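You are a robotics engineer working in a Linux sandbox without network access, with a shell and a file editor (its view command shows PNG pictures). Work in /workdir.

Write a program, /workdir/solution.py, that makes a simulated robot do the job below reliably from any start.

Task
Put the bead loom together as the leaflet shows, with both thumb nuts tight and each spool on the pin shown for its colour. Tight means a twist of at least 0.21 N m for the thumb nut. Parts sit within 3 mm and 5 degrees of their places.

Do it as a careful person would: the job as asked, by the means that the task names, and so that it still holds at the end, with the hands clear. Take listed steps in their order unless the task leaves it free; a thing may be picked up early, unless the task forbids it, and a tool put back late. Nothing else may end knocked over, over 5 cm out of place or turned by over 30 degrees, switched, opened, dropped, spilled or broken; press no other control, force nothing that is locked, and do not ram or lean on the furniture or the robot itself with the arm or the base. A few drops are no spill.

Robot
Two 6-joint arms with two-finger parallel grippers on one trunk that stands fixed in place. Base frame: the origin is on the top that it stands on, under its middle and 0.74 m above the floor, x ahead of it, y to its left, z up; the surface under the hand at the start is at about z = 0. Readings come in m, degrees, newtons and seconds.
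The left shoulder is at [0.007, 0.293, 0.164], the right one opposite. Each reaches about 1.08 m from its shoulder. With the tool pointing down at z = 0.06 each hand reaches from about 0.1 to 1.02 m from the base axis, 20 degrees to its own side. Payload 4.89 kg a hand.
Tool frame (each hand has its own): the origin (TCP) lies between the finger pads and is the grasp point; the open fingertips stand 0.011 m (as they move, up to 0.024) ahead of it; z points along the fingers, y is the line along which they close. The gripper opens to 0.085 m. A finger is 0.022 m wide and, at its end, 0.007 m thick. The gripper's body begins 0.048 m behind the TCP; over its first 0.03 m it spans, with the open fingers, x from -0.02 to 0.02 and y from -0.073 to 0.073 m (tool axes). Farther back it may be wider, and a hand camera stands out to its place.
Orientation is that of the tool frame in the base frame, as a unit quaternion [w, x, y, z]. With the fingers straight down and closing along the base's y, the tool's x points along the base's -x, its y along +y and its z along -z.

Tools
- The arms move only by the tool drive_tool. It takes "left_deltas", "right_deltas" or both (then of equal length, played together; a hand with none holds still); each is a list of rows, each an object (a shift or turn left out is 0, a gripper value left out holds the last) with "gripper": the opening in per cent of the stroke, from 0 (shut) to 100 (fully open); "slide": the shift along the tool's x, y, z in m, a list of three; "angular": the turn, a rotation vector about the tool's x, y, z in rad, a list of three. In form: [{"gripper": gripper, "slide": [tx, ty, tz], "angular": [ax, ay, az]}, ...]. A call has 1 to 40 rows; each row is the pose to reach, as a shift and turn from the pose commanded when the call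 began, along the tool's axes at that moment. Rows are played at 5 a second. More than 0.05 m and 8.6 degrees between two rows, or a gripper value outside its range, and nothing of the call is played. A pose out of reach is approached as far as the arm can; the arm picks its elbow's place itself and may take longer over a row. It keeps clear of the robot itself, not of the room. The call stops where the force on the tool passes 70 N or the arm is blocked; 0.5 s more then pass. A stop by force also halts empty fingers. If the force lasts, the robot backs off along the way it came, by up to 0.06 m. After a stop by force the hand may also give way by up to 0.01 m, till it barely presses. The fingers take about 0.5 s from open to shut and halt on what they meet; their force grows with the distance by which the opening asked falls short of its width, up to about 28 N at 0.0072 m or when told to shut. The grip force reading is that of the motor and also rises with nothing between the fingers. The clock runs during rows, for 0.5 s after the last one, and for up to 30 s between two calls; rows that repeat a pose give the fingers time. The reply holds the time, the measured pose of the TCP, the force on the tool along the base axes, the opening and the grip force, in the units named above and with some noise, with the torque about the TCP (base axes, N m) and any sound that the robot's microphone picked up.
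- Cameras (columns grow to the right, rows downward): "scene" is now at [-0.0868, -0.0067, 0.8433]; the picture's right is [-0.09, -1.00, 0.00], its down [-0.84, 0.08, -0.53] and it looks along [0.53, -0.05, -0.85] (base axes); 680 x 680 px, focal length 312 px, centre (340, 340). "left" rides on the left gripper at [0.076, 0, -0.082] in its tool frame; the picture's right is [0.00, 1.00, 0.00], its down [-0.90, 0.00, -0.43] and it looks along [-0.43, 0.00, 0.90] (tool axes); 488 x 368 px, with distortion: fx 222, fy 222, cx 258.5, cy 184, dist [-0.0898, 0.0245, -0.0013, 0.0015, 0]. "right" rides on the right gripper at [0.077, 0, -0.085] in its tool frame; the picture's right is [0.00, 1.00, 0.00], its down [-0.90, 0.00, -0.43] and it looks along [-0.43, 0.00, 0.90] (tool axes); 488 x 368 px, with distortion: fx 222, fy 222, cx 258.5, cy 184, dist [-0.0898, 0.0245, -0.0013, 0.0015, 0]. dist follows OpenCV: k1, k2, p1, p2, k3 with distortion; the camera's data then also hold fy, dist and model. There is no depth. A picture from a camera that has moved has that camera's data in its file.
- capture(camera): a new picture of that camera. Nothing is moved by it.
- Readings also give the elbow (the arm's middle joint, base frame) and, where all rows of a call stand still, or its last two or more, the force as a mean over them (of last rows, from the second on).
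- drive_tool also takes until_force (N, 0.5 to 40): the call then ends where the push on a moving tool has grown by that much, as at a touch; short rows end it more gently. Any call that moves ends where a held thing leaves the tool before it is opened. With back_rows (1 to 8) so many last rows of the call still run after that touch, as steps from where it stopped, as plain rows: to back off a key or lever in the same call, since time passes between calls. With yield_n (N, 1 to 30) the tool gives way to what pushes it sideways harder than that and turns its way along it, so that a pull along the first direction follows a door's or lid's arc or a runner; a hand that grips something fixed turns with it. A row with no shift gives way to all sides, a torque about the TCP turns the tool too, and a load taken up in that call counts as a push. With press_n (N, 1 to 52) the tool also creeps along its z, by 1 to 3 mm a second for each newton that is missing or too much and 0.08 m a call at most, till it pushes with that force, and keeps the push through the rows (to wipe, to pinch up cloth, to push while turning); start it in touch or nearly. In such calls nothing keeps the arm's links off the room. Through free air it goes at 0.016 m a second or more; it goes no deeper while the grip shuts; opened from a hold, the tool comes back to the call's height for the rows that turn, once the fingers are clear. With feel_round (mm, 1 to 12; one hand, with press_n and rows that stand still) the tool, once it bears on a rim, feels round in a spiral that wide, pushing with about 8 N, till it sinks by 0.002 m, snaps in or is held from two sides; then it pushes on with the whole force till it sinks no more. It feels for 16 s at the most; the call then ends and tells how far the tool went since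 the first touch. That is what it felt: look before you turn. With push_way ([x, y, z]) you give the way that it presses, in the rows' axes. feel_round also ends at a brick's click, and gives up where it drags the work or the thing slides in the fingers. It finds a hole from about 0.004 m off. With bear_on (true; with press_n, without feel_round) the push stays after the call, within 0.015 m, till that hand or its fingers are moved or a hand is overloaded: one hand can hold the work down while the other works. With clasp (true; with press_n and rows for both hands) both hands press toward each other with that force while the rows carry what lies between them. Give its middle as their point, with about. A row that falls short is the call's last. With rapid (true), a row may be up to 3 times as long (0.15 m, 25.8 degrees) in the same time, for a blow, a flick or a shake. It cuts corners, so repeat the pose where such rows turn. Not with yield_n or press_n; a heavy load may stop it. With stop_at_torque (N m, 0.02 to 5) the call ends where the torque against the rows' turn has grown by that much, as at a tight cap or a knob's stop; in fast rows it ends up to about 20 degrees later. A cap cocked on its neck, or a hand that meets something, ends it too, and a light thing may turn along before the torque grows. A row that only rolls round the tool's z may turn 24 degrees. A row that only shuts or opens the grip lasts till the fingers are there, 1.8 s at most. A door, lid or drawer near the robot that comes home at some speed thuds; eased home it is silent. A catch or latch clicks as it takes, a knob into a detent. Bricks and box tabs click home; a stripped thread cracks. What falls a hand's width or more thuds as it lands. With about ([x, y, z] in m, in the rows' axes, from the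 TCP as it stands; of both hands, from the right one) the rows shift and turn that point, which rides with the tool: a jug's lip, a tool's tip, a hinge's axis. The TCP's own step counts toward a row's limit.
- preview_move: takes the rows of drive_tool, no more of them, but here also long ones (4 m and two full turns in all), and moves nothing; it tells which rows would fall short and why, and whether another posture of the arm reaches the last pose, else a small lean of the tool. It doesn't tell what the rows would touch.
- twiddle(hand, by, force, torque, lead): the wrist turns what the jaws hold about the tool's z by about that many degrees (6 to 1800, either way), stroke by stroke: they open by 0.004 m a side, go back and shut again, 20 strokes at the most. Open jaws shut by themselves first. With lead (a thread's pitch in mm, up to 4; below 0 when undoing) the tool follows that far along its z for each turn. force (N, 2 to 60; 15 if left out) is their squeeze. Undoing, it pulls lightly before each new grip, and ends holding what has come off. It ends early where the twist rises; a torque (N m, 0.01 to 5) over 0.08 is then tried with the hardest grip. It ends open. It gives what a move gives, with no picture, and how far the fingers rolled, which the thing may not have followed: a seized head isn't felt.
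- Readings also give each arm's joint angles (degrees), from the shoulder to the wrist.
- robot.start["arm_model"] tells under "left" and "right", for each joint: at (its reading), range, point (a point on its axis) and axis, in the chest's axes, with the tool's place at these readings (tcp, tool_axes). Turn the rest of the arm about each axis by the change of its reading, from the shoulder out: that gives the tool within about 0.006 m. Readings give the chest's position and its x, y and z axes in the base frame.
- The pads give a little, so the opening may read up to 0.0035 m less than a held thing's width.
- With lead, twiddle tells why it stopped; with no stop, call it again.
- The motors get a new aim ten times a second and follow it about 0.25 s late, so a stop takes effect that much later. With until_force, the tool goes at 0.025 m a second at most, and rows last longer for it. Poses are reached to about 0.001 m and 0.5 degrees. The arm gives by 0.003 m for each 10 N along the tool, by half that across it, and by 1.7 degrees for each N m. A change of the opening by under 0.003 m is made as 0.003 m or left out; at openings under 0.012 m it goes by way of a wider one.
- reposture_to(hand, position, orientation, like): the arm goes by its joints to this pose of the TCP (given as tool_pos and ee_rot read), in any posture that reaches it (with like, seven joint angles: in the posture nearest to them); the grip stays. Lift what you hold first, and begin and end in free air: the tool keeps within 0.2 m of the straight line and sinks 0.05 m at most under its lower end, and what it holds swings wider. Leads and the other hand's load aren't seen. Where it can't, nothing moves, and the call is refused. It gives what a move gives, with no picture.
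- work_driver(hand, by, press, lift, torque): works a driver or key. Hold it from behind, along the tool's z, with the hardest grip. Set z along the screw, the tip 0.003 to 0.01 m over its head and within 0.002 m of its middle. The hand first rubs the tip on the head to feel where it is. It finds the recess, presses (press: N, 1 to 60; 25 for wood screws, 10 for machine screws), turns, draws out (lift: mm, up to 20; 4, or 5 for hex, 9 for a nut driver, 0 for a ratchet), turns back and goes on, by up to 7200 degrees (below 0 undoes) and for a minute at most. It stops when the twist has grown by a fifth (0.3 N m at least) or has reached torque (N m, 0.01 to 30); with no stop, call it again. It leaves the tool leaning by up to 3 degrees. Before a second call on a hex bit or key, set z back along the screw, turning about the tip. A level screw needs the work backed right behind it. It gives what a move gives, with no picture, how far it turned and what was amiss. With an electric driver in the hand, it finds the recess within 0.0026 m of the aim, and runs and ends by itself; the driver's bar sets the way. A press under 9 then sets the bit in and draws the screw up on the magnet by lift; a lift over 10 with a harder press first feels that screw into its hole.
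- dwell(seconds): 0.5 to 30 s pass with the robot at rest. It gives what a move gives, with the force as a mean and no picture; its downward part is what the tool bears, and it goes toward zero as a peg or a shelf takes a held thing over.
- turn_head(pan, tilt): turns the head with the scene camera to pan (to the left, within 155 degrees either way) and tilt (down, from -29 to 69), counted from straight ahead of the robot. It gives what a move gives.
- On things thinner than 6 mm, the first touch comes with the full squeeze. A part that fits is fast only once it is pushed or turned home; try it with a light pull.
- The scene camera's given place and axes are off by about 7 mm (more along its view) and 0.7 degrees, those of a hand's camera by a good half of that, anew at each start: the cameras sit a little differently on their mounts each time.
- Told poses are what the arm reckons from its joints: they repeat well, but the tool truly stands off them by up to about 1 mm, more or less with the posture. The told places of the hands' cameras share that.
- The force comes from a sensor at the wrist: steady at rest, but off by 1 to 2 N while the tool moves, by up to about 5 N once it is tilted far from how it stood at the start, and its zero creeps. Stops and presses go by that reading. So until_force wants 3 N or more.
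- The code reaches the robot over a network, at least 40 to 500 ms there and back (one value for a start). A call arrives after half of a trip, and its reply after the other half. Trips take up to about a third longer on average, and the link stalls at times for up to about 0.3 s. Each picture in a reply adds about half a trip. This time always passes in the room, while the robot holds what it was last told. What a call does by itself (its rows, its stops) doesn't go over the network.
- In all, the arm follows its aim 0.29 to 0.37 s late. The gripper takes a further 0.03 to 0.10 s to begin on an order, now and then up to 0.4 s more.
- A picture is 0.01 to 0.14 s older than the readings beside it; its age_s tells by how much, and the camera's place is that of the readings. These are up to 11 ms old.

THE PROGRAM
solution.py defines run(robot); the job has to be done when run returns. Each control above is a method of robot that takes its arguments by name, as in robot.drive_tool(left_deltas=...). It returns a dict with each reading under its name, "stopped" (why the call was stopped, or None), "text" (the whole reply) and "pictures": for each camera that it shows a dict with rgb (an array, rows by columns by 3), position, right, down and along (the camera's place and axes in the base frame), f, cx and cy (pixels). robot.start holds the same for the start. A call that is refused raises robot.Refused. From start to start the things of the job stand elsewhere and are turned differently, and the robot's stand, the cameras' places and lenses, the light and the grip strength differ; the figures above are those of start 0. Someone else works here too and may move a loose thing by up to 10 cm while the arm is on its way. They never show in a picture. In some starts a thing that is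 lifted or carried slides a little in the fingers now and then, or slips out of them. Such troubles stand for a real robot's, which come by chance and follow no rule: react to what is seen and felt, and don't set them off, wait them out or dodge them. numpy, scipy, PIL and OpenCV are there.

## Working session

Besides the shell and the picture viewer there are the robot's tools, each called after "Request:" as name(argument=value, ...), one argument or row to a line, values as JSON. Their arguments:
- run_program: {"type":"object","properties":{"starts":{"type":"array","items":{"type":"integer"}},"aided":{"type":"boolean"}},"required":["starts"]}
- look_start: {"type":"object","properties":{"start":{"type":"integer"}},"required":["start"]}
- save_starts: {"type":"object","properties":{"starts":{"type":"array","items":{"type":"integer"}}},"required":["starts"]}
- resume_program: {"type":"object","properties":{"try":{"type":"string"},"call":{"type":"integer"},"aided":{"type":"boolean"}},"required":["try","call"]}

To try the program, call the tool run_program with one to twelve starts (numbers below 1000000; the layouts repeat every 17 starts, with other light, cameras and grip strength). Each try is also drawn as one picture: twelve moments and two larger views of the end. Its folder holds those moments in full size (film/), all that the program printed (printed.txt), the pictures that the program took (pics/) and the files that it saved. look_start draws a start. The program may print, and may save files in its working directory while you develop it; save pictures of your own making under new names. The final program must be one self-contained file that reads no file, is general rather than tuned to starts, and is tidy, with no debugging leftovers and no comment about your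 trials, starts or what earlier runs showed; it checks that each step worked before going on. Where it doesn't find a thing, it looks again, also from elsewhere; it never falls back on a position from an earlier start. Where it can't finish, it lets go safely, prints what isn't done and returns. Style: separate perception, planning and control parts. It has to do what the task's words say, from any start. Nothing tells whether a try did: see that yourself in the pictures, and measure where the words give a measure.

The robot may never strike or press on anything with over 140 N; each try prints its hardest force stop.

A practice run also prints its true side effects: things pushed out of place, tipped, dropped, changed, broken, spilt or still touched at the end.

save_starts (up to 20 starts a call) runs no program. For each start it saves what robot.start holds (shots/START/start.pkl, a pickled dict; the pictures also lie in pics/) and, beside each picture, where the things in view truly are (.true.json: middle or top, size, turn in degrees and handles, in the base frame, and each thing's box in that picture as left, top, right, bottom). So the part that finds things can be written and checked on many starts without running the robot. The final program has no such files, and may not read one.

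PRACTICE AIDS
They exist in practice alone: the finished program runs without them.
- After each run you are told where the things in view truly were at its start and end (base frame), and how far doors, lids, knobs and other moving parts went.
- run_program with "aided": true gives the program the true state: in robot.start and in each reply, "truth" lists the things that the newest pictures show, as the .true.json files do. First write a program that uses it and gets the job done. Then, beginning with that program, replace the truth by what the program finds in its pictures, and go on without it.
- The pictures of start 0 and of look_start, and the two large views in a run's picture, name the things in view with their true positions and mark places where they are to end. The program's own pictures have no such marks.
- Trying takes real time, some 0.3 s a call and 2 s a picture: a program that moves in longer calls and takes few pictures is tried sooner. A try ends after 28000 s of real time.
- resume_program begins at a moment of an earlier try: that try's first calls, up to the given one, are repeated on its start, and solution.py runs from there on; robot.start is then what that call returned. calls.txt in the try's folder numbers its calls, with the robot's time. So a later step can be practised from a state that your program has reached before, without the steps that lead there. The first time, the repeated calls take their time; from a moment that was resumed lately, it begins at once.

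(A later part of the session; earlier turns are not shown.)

```bash
cd /workdir && cat src/e_plan.py
```

```text
# ======================================================================================================
# Planning: kinematics, clearance, routes and grasps
# ======================================================================================================

UPPER_ARM, FOREARM, WRIST_OFFSET, WRIST_BACK = 0.425, 0.392, 0.134, 0.242
ELBOW_LIMIT, SPIN_LIMIT = 159.0, 170.0
STROKE = 0.085
CAMERA_IN_TOOL = shift(0.0766, 0, -0.085) @ turn(Y, -25.5) @ turn(Z, 90)
STANDOFF, PARTING, SKIM, LIFT, HOVER, CRUISING = 0.045, 0.11, 0.0015, 0.025, 0.016, 0.1
TIGHT, AMPLE, SELF_GAP, LEAST_SELF_GAP = 0.0012, 0.005, 0.018, 0.008
TABLE_MIDDLE, MEETING_POINT = np.array([0.28, 0.0]), np.array([0.3, 0.0, 0.2])

Grasp = namedtuple("Grasp", "tool width cost")
Hold = namedtuple("Hold", "cost body tool opening")
Transfer = namedtuple("Transfer", "cost grasp take put seat")


def balls(start, end, radius):
    """A link as a row of balls (x, y, z, radius)."""
    count = 2 + int(np.linalg.norm(np.subtract(end, start)) / 0.025)
    return np.linspace([*start, radius], [*end, radius], count)


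def ball_gap(first, second):
    return float(np.min(np.linalg.norm(first[:, None, :3] - second[:, :3], axis=2) - first[:, 3:] - second[:, 3]))


MAST = np.r_[balls((0, 0, 0), (0, 0, 0.12), 0.05), balls((-0.04, 0, 0.15), (-0.07, 0, 0.7), 0.03)]


class Chain:
    """The kinematics of one arm. A posture is the swing, reach and height of the wrist, and its three bends."""

    def __init__(self, shoulder):
        self.shoulder, self.inward = shoulder, -np.sign(shoulder[1])

    def posture(self, pose):
        wrist = carry(pose, (0, 0, -WRIST_BACK)) - self.shoulder
        reach = np.sqrt(max(wrist[0] ** 2 + wrist[1] ** 2 - WRIST_OFFSET ** 2, 0))
        swing = heading(wrist) - heading((reach, self.inward * WRIST_OFFSET))
        bends = Rotation.from_matrix((turn(Z, -swing) @ pose @ turn(Y, 180))[:3, :3]).as_euler("YXZ", degrees=True)
        return np.r_[swing, reach, wrist[2], bends]

    def pose(self, posture):
        swing, reach, height, pitch, roll, spin = posture
        wrist = shift(*self.shoulder) @ turn(Z, swing) @ shift(reach, self.inward * WRIST_OFFSET, height)
        return wrist @ turn(Y, pitch) @ turn(X, roll) @ turn(Z, spin) @ turn(Y, 180) @ shift(0, 0, WRIST_BACK)

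    def links(self, pose):
        """The balls of the base with the upper arm, and of the forearm with the wrist; None if out of reach."""
        swing, reach, height, pitch, _, spin = self.posture(pose)
        across = self.inward * Y
        wrist = np.array([reach, self.inward * WRIST_OFFSET, height])
        corner = wrist - 0.1 * turn(Y, pitch)[:3, 0]
        span = np.hypot(corner[0], corner[2])
        cosine = (span ** 2 - UPPER_ARM ** 2 - FOREARM ** 2) / (2 * UPPER_ARM * FOREARM)
        if not np.cos(np.radians(ELBOW_LIMIT)) < cosine < 0.95 or abs(spin) > SPIN_LIMIT or reach < 0.06:
            return None
        lean = np.arctan2(corner[0], corner[2]) - np.arctan2(FOREARM * np.sqrt(1 - cosine ** 2), UPPER_ARM + FOREARM * cosine)
        elbow = UPPER_ARM * np.array([np.sin(lean), 0, np.cos(lean)])
        plane = shift(*self.shoulder) @ turn(Z, swing)
        flange = carry(inverse(plane) @ pose, (0, 0, -0.16))
        inner = np.r_[balls(-0.16 * Z, 0.02 * Z, 0.062), balls(0.04 * across, 0.158 * across, 0.06),
                      balls(0.138 * across, elbow + 0.138 * across, 0.052), balls(elbow - 0.03 * across, elbow + 0.1 * across, 0.06)]
        outer = np.r_[balls((elbow + corner - 0.12 * across) / 2, corner - 0.127 * across, 0.04),
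                      balls(corner - 0.14 * across, corner, 0.04), balls(corner, wrist, 0.04), balls(wrist, flange, 0.04)]
        return [np.c_[carry(plane, part[:, :3]), part[:, 3]] for part in (inner, outer)]


def line_of_poses(start, end, step=0.035, swing=7.5):
    """Evenly spaced poses on the straight way from start (left out) to end."""
    change = difference(start, end)
    count = int(np.ceil(max(np.linalg.norm(change[:3]) / step, np.degrees(np.linalg.norm(change[3:])) / swing, 1e-6)))
    return [nudged(start, change * k / count) for k in range(1, count + 1)]


class Space:
    """What one arm has to keep clear of: things, the robot itself, and the limits of the work area."""

    def __init__(self, chain, things, other_arm, limits):
        self.chain, self.things, self.limits = chain, things, limits
        self.fixed = np.concatenate([MAST, *other_arm])

    def without(self, *bodies):
        return Space(self.chain, [t for t in self.things if t not in bodies], [self.fixed[len(MAST):]], self.limits)

    def room(self, body, limit):
        """The gap between a body and the things or the table."""
        limit = min(limit, body.bottom)
        for thing in self.things:
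            limit = body.gap(thing, limit)
        return limit

    def elbow_room(self, pose, carried, limit=0.05):
        """The least gap round the arm's links, and between the robot and the bodies that the arm carries."""
        links = self.chain.links(pose)
        if links is None:
            return -1.0
        inner, outer = links
        robot = np.r_[inner, self.fixed]
        ends = np.r_[outer, np.c_[carry(pose, [(0, 0, 0), (0.09, 0, -0.11)]), (0.03, 0.02)]]
        limit = min(limit, ball_gap(outer, robot), ball_gap(inner, self.fixed), np.min(inner[:, 1] - 0.03 - self.limits[0, 1]),
                    np.min(self.limits[1] - ends[:, :3] - ends[:, 3:]), np.min(ends[:, :3] - ends[:, 3:] - self.limits[0]))
        for body in carried:
            limit = body.shape.gap(carry(inverse(body.pose), robot[:, :3]), limit, robot[:, 3])
        for thing in self.things:
            limit = thing.shape.gap(carry(inverse(thing.pose), outer[:, :3]), limit, outer[:, 3])
        return limit

    def route(self, start, goal, openings, load=None):
        """Three legs of poses, up, across and down, that lead from start to goal; None if there are none.

        The opening changes on the way across. The load is a held body, with its pose in the tool frame.
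        Longer ways stay above any loose part, wherever it may be.
        """
        headroom, widest = 0.014 if load else 0.028, max(openings)

        def carried(pose, opening):
            return [hand_at(pose, opening)] + ([load.moved(pose @ load.pose)] if load else [])

        def gaps(pose, opening):
            bodies = carried(pose, opening)
            return np.array([min(self.room(body, headroom) for body in bodies), self.elbow_room(pose, bodies, 0.03)])

        def clear(poses, opening, needed):
            return all(np.all(gaps(pose, opening) >= needed - MM) for pose in poses[1::3] + poses[::3] + poses[2::3])

        at_start, at_goal = gaps(start, openings[0]), gaps(goal, openings[1])
        margins = (2 * AMPLE, np.clip(min(at_start[1], at_goal[1]), LEAST_SELF_GAP, SELF_GAP + 0.003)), (TIGHT + MM, LEAST_SELF_GAP)
        first, last = self.chain.posture(start), self.chain.posture(goal)
        shares = np.linspace(0, 1, int(max(np.abs(last - first)[[0, 3, 4, 5]].max() / 10, distance(start, goal) / 0.02)) + 2)
        cramped = [np.linalg.norm((pose[:3, 3] - self.chain.shoulder)[:2]) < 0.25 for pose in (start, goal)]
        choices = itertools.product(np.arange(0, 0.25, 0.015), (0, -0.04, 0.04, -0.08, 0.08, 0.14), (0, 0.03, 0.06)[:1 + 2 * any(cramped)])
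        lowest = min(start[2, 3], goal[2, 3])
        if np.linalg.norm((goal - start)[:2, 3]) > 0.03:
            lowest = max(lowest, *(CRUISING + pose[2, 3] - body.bottom for pose in (start, goal) for body in carried(pose, widest)))
        choices = sorted(choices, key=lambda choice: np.abs(choice) @ (1, 1.5, 0.5))
        for margin, (lift, bend, outward) in itertools.product(margins, choices):
            floor = lowest + lift
            if floor > 0.31:
                continue
            postures = first + shares[:, None] * (last - first)
            postures[:, 1] += bend * np.sin(np.pi * shares) + outward * np.interp(shares, (0, 1), cramped)
            across = [self.chain.pose(posture) for posture in postures]
            for pose, share in zip(across, shares):
                pose[2, 3] = max(floor, start[2, 3] + share * (goal[2, 3] - start[2, 3]))
            up, down = line_of_poses(start, across[0], 0.015), line_of_poses(across[-1], goal, 0.015)
            if (clear(across, widest, np.array([headroom, margin[1]])) and clear(up, openings[0], np.minimum(at_start, margin))
                    and clear(down, openings[1], np.minimum(at_goal, margin))):
                return up, across, down
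        return None

    def roomy(self, pose, gap):
        """Whether the arm with its open hand keeps that gap to everything."""
        hand = hand_at(pose, STROKE)
        return self.room(hand, gap) >= gap and self.elbow_room(pose, [hand], gap) >= gap

    def viewpoint(self, target, span, yaw, pitches=(-8, 8)):
        """A free pose from which the camera sees the target, from about that side; None if there is none.

        Where it is cramped, the camera aims a little towards the middle of the table.
        """
        inward = unit(np.r_[TABLE_MIDDLE - target[:2], 0])
        for aside, change, pitch in itertools.product((0, 0.25, 0.5), (0, 25, -25, 50, -50), pitches):
            pose = looking_at(target + aside * span * inward, span, yaw + change, pitch)
            if self.roomy(pose, 0.03):
                return pose
        return None

    def lets_pass(self, bodies, offsets):
        """Whether bodies can be shifted by each of the offsets, just clear of what they lie on, without meeting anything."""
        def gap(body, thing, offset):
            return body.moved(shift(*(offset + SKIM * Z)) @ body.pose).gap(thing, 0.002)

        return all(gap(body, thing, offset) >= min(gap(body, thing, 0), 0.001) - 0.0015
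                   for body, thing in itertools.product(bodies, self.things) for offset in offsets)

    def way_out(self, bodies):
        """The least shift aside after which bodies can rise past whatever overhangs them."""
        asides = [np.zeros(3)] + [size * spin[:3, 0] for size in (0.008, 0.016, 0.03) for spin in spins(Z, 45)]
        rises = np.linspace(0 * Z, 0.7 * CRUISING * Z, 11)
        return next((aside for aside in asides if self.lets_pass(bodies, [aside / 2, *(aside + rises)])), asides[0])

    def hold(self, body, grasp, rise):
        """The hand at a grasp of the body, with room to come, to go, and to rise with it; None if it has no such room."""
        tool = body.pose @ grasp.tool
        stops = tool, withdrawn(tool, STANDOFF), raised(tool, rise)
        if any(self.chain.links(pose) is None for pose in stops):
            return None
        shut = min(self.room(hand_at(pose, grasp.width), AMPLE) for pose in (tool, raised(tool, rise / 2)))
        if shut < TIGHT:
            return None
        options = []
        for margin in (0.008, 0.005, 0.003):
            opening = min(grasp.width + 2 * margin, STROKE)
            gap = min(self.room(hand_at(withdrawn(tool, back), opening), shut) for back in (0, 0.02, STANDOFF))
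            options.append((min(gap, 0.7 * margin), gap, opening))
            if gap >= shut:
                break
        _, gap, opening = max(options)
        if gap < TIGHT:
            return None
        bend_room = min(self.elbow_room(pose, [hand_at(pose, opening)], 0.034) for pose in stops)
        if bend_room < SELF_GAP or self.elbow_room(raised(tool, CRUISING), [], SELF_GAP) < LEAST_SELF_GAP:
            return None
        cost = 5 * (1 - gap / AMPLE) ** 2 + 12 * (1 - bend_room / 0.034) ** 2 + 0.4 * (self.chain.posture(tool)[5] / SPIN_LIMIT) ** 2
        return Hold(cost + lean_cost(tool), body, tool, opening)

    def best_hold(self, body, grasp, rise, budget, shunned=()):
        """The cheapest hold, if one is within the budget, among the turns under which the body looks the same."""
        poses = body.pose @ np.array(SYMMETRIES[body.kind])
        costs, best = lean_cost(poses @ grasp.tool), None
        for index in np.argsort(costs):
            if costs[index] + 0.3 > budget:
                break
            hold = self.hold(body.moved(poses[index]), grasp, rise)
            if hold:
                cost = hold.cost + sum(3 if np.linalg.norm(difference(pose, hold.tool) / spread(12, 25)) < 1 else 1
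                                       for pose in shunned if distance(pose, hold.tool) < 0.03)
                if cost < budget:
                    budget, best = cost, hold._replace(cost=cost)
        return best


def looking_at(target, span, yaw, pitch):
    pose = hand_pose((0, 0, 0), yaw, pitch)
    return shift(*(target - carry(pose @ CAMERA_IN_TOOL, span * Z))) @ pose


def lean_cost(tools):
    lean = np.degrees(np.arccos(np.clip(-tools[..., 2, 2], -1, 1)))
    return np.where(lean < 62, (lean / 25) ** 2, np.inf)


def pinches(centre, axis, width, bites, patch, cost=0.0, offsets=(0,)):
    """The grasps that close along an axis of a part, from all round, and get a fair hold on a patch of it.

    A bite is how far the tips pass the centre, an offset how far the middle of the pads misses it sideways.
    The patch is given by its half sizes about the centre.
    """
    across = shift(*np.multiply(centre, MM)) @ inverse(rest(axis, 0, 0).turn) @ turn(X, 90)
    spots = (centre + np.stack(np.meshgrid(*[np.linspace(-half, half, 1 + 2 * int(half)) for half in patch]), -1).reshape(-1, 3)) * MM
    tip, grasps = tip_reach(width * MM), []
    for spin, (rank, bite), offset in itertools.product(spins(Y, 15), enumerate(bites), offsets):
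        tool = across @ spin @ shift(offset * MM, 0, bite * MM - tip)
        seen = carry(inverse(tool), spots)
        covered = seen[(np.abs(seen[:, 0]) < 0.0105) & (seen[:, 2] < tip - 0.5 * MM)]
        if len(covered) and np.linalg.norm(np.ptp(covered, axis=0)) > 0.0055:
            grasps += [Grasp(tool @ flip, width * MM, cost + 0.35 * rank) for flip in spins(Z, 180)]
    return grasps


def along_part(centres, *arguments, cost=0.0):
    """Pinches at several places, each dearer than the first by its distance from it."""
    return [grasp for centre in centres
            for grasp in pinches(centre, *arguments, cost + 0.05 * np.linalg.norm(np.subtract(centre, centres[0])))]


SPOOL_GRASPS = (pinches((0, 0, 0), Y, 27, (12, 5, -2), (0, 0, 18)) + pinches((0, 0, -14), Y, 27, (6,), (0, 0, 4), 3)
                + pinches((0, 0, 0), Z, 36, (8, 3), (9, 9, 0), 5))
GRASPS = {
    "frame": [grasp for side in (-1, 1) for grasp in (pinches((7, 38 * side, 54), Y, 12, (11, 4), (9, 0, 16))
                                                      + pinches((30, 37 * side, 50), Y, 10, (9,), (20, 0, 16), 0.9)
                                                      + pinches((24, 37 * side, 35), X, 52, (10, 2), (0, 5, 20), 5))]
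    + pinches((-25, 0, 5), Z, 10, (5, -10), (25, 40, 0), 6),
    "nut": pinches((0, 0, 11), Y, 27.6, (7, 4, 1), (0, 0, 5)) + pinches((0, 0, 11), Y, 27.6, (5, 2.2), (0, 0, 5), 3, (-8, 8))
    + pinches((0, 0, 8), Z, 16, (7, -3), (7, 7, 0), 5),
    "roller": along_part([(0, y, 0) for y in (0, -14, 14)], X, 22, (7.5, 4.5), (0, 16, 0))
    + along_part([(0, y, 0) for y in (-54, 54)], X, 23, (7.5, 4.5), (0, 3, 0), cost=3),
    "comb": along_part([(0, y, 18) for y in (0, -12, 12, -24, 24)], X, 5.6, (6, 2), (0, 16, 8))
    + along_part([(0, y, 15.7) for y in (0, -14, 14, -28, 28, -40, 40)], Z, 31.4, (1.2,), (0, 12, 0), cost=3),
    "red": SPOOL_GRASPS, "blue": SPOOL_GRASPS,
    "dish": pinches((0, 0, 10), Y, 47.7, (3, 0, -3), (0, 0, 10)) + pinches((0, 0, 10), Z, 20, (0,), (20, 20, 0), 6)}


@functools.lru_cache(maxsize=None)
def fits_hand(kind, number):
    """Whether nothing but the pads meets the part in one of its grasps."""
    grasp = GRASPS[kind][number]
    return hand_at(grasp.tool, min(grasp.width + 0.008, STROKE)).gap(Body(kind, np.eye(4)), 0.002) > 0.0008


def plan_transfer(space, part, seats, shunned):
    """The best way to take the part and to set it down in one of the seats, in all of which it lies the same way up."""
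    space, symmetries, grasps = space.without(part), np.array(SYMMETRIES[part.kind]), GRASPS[part.kind]
    least = [[lean_cost(pose @ symmetries @ grasp.tool).min() for pose in (part.pose, seats[0].pose)] for grasp in grasps]
    bounds = np.sum(least, 1) + [grasp.cost for grasp in grasps]
    budget, best = 28.0, None
    for number in np.argsort(bounds):
        grasp = grasps[number]
        if bounds[number] + 0.3 > budget:
            break
        take = fits_hand(part.kind, number) and space.best_hold(part, grasp, LIFT, budget - grasp.cost - least[number][1], shunned)
        for rank, seat in enumerate(seats if take else ()):
            spent = grasp.cost + take.cost + 0.15 * rank
            put = space.best_hold(part.moved(seat.pose), grasp, seat.depth + HOVER, budget - spent)
            if put:
                budget = spent + put.cost
                best = Transfer(budget, grasp, take, put, seat)
    return best


def leaning_order(body):
    """The numbers of the grasps that suit a body as it lies, the most promising first."""
    symmetries, grasps = np.array(SYMMETRIES[body.kind]), GRASPS[body.kind]
    costs = np.array([lean_cost(body.pose @ symmetries @ grasp.tool).min() + grasp.cost for grasp in grasps])
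    return (number for number in np.argsort(costs)[:np.isfinite(costs).sum()] if fits_hand(body.kind, number))


def hands_apart(first, second):
    """Whether two hands can hold a part at once, and can each open and draw back while the other holds it."""
    return all(hand_at(still.tool, still.width).gap(hand_at(withdrawn(moving.tool, back), min(moving.width + 0.012, STROKE)), AMPLE) > 0.0025
               for still, moving in ((first, second), (second, first)) for back in (0, 0.025))


def meeting(spaces, part, grasps):
    """A pose of the part in mid air at which two arms hold it, each coming from its own side; None if there is none."""
    first, second = (grasp.tool[:3, 2] for grasp in grasps)
    across = unit(second - first) * -spaces[0].chain.inward
    ahead = unit(np.cross(first + second + 0.01 * grasps[0].tool[:3, 0], across))
    level = np.eye(4)
    level[:3, :3] = ahead, across, np.cross(ahead, across)
    for tilt, roll, yaw in itertools.product((0, 25, -25), (0, -30, 30, -60, 60), (0, 25, -25)):
        pose = shift(*MEETING_POINT) @ turn(Z, yaw) @ turn(X, tilt) @ turn(Y, roll) @ level @ shift(*-part.shape.bounds.mean(0))
        tools = [pose @ grasp.tool for grasp in grasps]
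        if all(np.all(np.abs(space.chain.posture(tool)[3:5] - (13, 0)) < (48, 60)) and space.roomy(stop, 0.025)
               for space, tool in zip(spaces, tools) for stop in (tool, withdrawn(tool, PARTING))):
            return pose
    return None


def plan_handover(spaces, part, seats, shunned):
    """Two transfers that turn a part over: one arm takes it, and the other takes it from that one and sets it down."""
    spaces, grasps = [space.without(part) for space in spaces], GRASPS[part.kind]
    takes = ((grasps[n], spaces[0].best_hold(part, grasps[n], LIFT, 20, shunned)) for n in leaning_order(part))
    takes = sorted(itertools.islice((entry for entry in takes if entry[1]), 24), key=lambda entry: entry[0].cost + entry[1].cost)
    onward = [grasps[n] for n in itertools.islice(leaning_order(part.moved(seats[0].pose)), 40)]
    symmetries = SYMMETRIES[part.kind][::3 if len(SYMMETRIES[part.kind]) > 2 else 1]
    seats = sorted(seats, key=lambda seat: spaces[1].chain.inward * seat.pose[1, 3] > 0)
    for (first, take), plain, symmetry in itertools.product(takes, onward, symmetries):
        second = plain._replace(tool=symmetry @ plain.tool)
        if angle_between(first.tool[:3, 2], second.tool[:3, 2]) < 70 or not hands_apart(first, second):
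            continue
        pose = meeting(spaces, part, (first, second))
        for seat in seats if pose is not None else ():
            put = spaces[1].best_hold(part.moved(seat.pose), second, HOVER, 8)
            if put and spaces[1].route(pose @ second.tool, raised(put.tool, HOVER), (second.width,) * 2, part.moved(inverse(second.tool))):
                given, taken = (Hold(0, part.moved(pose), pose @ g.tool, min(g.width + 0.012, STROKE)) for g in (first, second))
                return Transfer(take.cost, first, take, given, None), Transfer(put.cost, second, taken, put, seat)
    return None


def open_ground(things):
    """For each cell of the chart, its height, and how far the bare table or a bare board reaches all round it."""
    heights = relief(things)
    taken = (heights > (BOARD_TOP + 1) * MM) | (cv2.dilate(heights, np.ones((3, 3))) > heights + MM) | ~in_work_area(CHART)
    taken |= CHART[..., 0] > min(thing.pose[0, 3] for thing in things if thing.kind == "leaflet") - 0.015
    return heights, CELL * cv2.distanceTransform((~taken).astype(np.uint8), cv2.DIST_L2, 5)


def free_spots(things, near):
    """Roomy places that the arms reach with ease, the best first."""
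    heights, room = open_ground(things)
    from_robot = np.minimum(np.linalg.norm(CHART, axis=2), from_shoulders(CHART) - 0.03)
    merit = np.minimum(room, 0.06) - 2 * heights - 0.04 * np.linalg.norm(CHART - near[:2], axis=2) - 0.6 * np.maximum(0.23 - from_robot, 0)
    merit = np.where((room > 0.028) & (np.abs(CHART[..., 1]) < 0.42), merit, -np.inf)
    spots = []
    while len(spots) < 5 and np.isfinite(merit.max()):
        index = np.unravel_index(np.argmax(merit), merit.shape)
        spots.append(np.r_[CHART[index], heights[index]])
        merit[np.linalg.norm(CHART - CHART[index], axis=2) < 0.1] = -np.inf
    return spots


def stopovers(body, things):
    """Seats in which to lay a part so as to take it afresh, grouped by its way up: the most upright first.

    Where it is not upright, it may be let go from just above the ground, which leaves more room for the fingers.
    """
    things = [thing for thing in things if thing is not body]

    def free(option):
        option = option.moved(raised(option.pose, 0.003))
        return all(option.gap(thing, 0.012) >= (0.002 if thing.kind == "board" else 0.012) for thing in things)

    ways = [way for way in RESTS[body.kind] if np.abs(way.turn[2]).max() > 0.99 and way.turn[2, 2] > body.pose[2, 2] - 0.5]
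    spots, groups = free_spots(things + [body], body.middle), []
    for way in sorted(ways, key=lambda way: -round(way.turn[2, 2])):
        laid = [resting(body.kind, turn(Z, yaw) @ way.turn, spot, spot[2] + 0.0035 * (way.turn[2, 2] < 0.5))
                for spot in spots for yaw in range(0, way.yaw_span or 1, 45)]
        groups.append([Seat(body.kind, body.kind, None, option.pose) for option in laid if free(option)])
    return [group for group in groups if group]


def plan_drag(space, part):
    """A pose in which the shut fingertips bear on a part, and a shift that brings it more into the open; None if there is none."""
    space, skin = space.without(part), carry(part.pose, part.shape.skin)
    room = np.minimum(open_ground([thing for thing in space.things if thing.kind != "hand"])[1], 0.035)

    def merit(offset):
        return np.mean(room[cell_of(skin + offset)]) + np.min(room[cell_of(skin + offset)]) - 0.08 * np.linalg.norm(offset)

    def fingers_on(point, yaw, pitch):
        hand = hand_at(hand_pose((0, 0, 0), yaw, pitch), 0)
        tips = carry(hand.pose, hand.shape.skin)
        return shift(*(point - tips[tips[:, 2] < hand.bottom + MM].mean(0))) @ hand.pose

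    def free(pose):
        hand = hand_at(pose, 0)
        return space.room(hand, TIGHT) >= TIGHT and space.elbow_room(pose, [hand], SELF_GAP) >= SELF_GAP

    tops = skin[skin[:, 2] > skin[:, 2].max() - 1.2 * MM]
    point = np.r_[part.middle[:2] if part.kind == "comb" else tops[:, :2].mean(0), tops[:, 2].max()]
    tools = [tool for pitch, yaw in itertools.product((0, 20, -20, 40, -40), range(0, 360, 30))
             for tool in [fingers_on(point, yaw, pitch)] if free(tool) and free(withdrawn(tool, STANDOFF))]
    offsets = [size * spin[:3, 0] for size in (0.025, 0.045, 0.07) for spin in spins(Z, 30)]
    for offset in sorted((offset for offset in offsets if merit(offset) > merit(0 * Z) + 0.004), key=merit, reverse=True):
        way = np.linspace(0 * Z, offset, 7)[1:]
        for tool in tools if space.lets_pass([part], way) else ():
            if all(free(shift(*step) @ tool) for step in way) and free(withdrawn(shift(*offset) @ tool, STANDOFF)):
                return tool, offset
    return None
```

```bash
cd /workdir && cat src/f_control.py
```

```text
# ======================================================================================================
# Control: the robot and its arms
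# ======================================================================================================

class Mishap(Exception):
    """Something did not go as planned; the step can be tried afresh after a look at the given place."""

    def __init__(self, what, place=None):
        super().__init__(what)
        self.place = place


class Link:
    """The robot and its latest readings."""

    def __init__(self, robot):
        self.robot, self.readings = robot, dict(robot.start)

    def call(self, name, **arguments):
        try:
            reply = getattr(self.robot, name)(**arguments)
        except self.robot.Refused as refusal:
            raise Mishap(f"the robot refused a call: {refusal}") from refusal
        if name not in ("capture", "preview_move"):
            self.readings.update(reply)
        return reply


def thinned(start, poses, step, swing):
    """As few of the poses as keep the steps between them within a length and an angle."""
    kept, last = [], start
    for pose, following in zip(poses, poses[1:] + [None]):
        if following is None or len(line_of_poses(last, following, step, swing)) > 1:
            kept, last = kept + line_of_poses(last, pose, step, swing), pose
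    return kept


def mismatch(a, b):
    """The distance between two poses, with a radian counted as 0.1 m."""
    return float(np.linalg.norm(difference(a, b) * (1, 1, 1, 0.1, 0.1, 0.1)))


class Arm:
    """One arm with its gripper and camera.

    Its load is the part that it holds, with its pose in the tool frame. It shuns the grips that have been tried in vain.
    """

    def __init__(self, link, side):
        self.link, self.side, self.mount = link, side, Mount()
        shoulder = np.add(link.readings["chest position"], link.readings["arm_model"][side]["point"][0])
        self.chain, self.aim, self.load, self.grip_width = Chain(shoulder), self.pose, None, 0.0
        self.outward, self.shunned = -self.chain.inward, []
        self.collar = Body("collar", shift(*shoulder[:2], 0))
        self.park = hand_pose((0.36, 0.38 * self.outward, 0.28))

    def reading(self, name):
        return self.link.readings[f"{self.side}_{name}"]

    @property
    def pose(self):
        pose = shift(*self.reading("tool_pos"))
        pose[:3, :3] = Rotation.from_quat(np.roll(self.reading("ee_rot"), -1)).as_matrix()
        return pose

    @property
    def opening(self):
        return self.reading("opening")

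    @property
    def hand(self):
        return hand_at(self.pose, self.opening)

    @property
    def shoulder(self):
        swing = self.chain.posture(self.pose)[0]
        return Body("shoulder", flat_pose(*self.chain.shoulder[:2], 0, swing + 90 + 90 * self.outward))

    @property
    def held(self):
        return self.load.moved(self.pose @ self.load.pose)

    @property
    def holding(self):
        return self.load is not None and abs(self.opening - self.grip_width) < min(0.005, 0.7 * self.grip_width)

    @property
    def downward(self):
        """Straight down, in the axes of the commanded pose."""
        return (-self.aim[2, :3]).tolist()

    def rows(self, poses, opening=None):
        gripper = {} if opening is None else {"gripper": float(np.clip(100 * opening / STROKE, 0, 100))}
        steps = [np.zeros(6)]
        for pose in poses:
            step = difference(self.aim, pose)
            if np.linalg.norm(step[3:] - steps[-1][3:]) > np.pi:
                step[3:] -= 2 * np.pi * unit(step[3:])
            steps.append(step)
        return {f"{self.side}_deltas": [{"slide": step[:3].tolist(), "angular": step[3:].tolist(), **gripper} for step in steps[1:]]}

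    def play(self, poses, opening=None, **options):
        """Drives through the poses and keeps track of the commanded one. Returns why it was stopped, if it was."""
        for first in range(0, len(poses), 40):
            way = poses[first:first + 40]
            stopped = self.link.call("drive_tool", **self.rows(way, opening), **options)["stopped"]
            aim, reached = way[-1], self.pose
            if stopped:
                fine = [p for a, b in zip([self.aim] + way, way) for p in [a] + line_of_poses(a, b, 0.2 * MM, 0.2)]
                aim = min(fine, key=lambda pose: mismatch(pose, reached))
            if "press_n" in options:
                aim = aim @ shift(0, 0, difference(aim, reached)[2])
            astray = mismatch(aim, reached) > 12 * MM
            self.aim = reached if astray else nudged(aim, 0.5 * difference(aim, reached))
            if stopped or astray:
                return stopped or "fell short"
        return None

    def move(self, poses, opening=None, **options):
        """Drives through poses in free air."""
        stopped = self.play(poses, opening, **options)
        if stopped:
            raise Mishap(f"the {self.side} arm was stopped: {stopped}", self.pose[:3, 3])

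    def slide(self, pose, opening=None, step=0.03):
        self.move(line_of_poses(self.aim, pose, step) + [pose], opening)

    def follow(self, legs, opening=None):
        """Drives along a route, halting at its corners; briskly where the hand is empty. The fingers open only once it is up."""
        if opening and opening > self.opening + 0.003 and distance(self.aim, legs[0][-1]) > 0.005:
            self.follow(legs[:1])
            legs = legs[1:]
        pace = (0.035, 7.5) if self.load else (0.06, 18)
        poses = [self.aim]
        for leg in legs:
            if mismatch(poses[-1], leg[-1]) > 0.1 * MM:
                poses += thinned(poses[-1], leg, *pace) + [leg[-1]]
        self.move(poses[1:] + [poses[-1]], opening, rapid=not self.load)

    def allowing_for_sag(self, pose):
        """What to command so as to reach the pose, if the arm goes on missing its aim as it does now."""
        return pose @ inverse(self.pose) @ self.aim

    def feel_to(self, pose, force, step):
        """Goes straight to a pose, unless it meets that force on the way. Returns by how much it fell short."""
        self.play(line_of_poses(self.aim, self.allowing_for_sag(pose), step), until_force=force)
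        return distance(self.pose, pose)

    def press_down(self, force, rows, **options):
        """Bears straight down with a steady force."""
        self.link.call("drive_tool", **self.rows([self.aim] * rows), press_n=force, push_way=self.downward, **options)
        self.aim = self.pose

    def grip(self, opening):
        self.link.call("drive_tool", **{f"{self.side}_deltas": [{"gripper": float(np.clip(100 * opening / STROKE, 0, 100))}]})

    def reaches(self, poses):
        """Whether the robot itself finds the way through the poses open."""
        reply = self.link.call("preview_move", **self.rows(thinned(self.aim, poses, 0.08, 30)[:40]))
        return not any("fall short" in key for key in reply)

    def look(self, blockers):
        picture = self.link.call("capture", camera=self.side)["pictures"][self.side]
        return View(picture, self.mount, [self.hand, *blockers])
```

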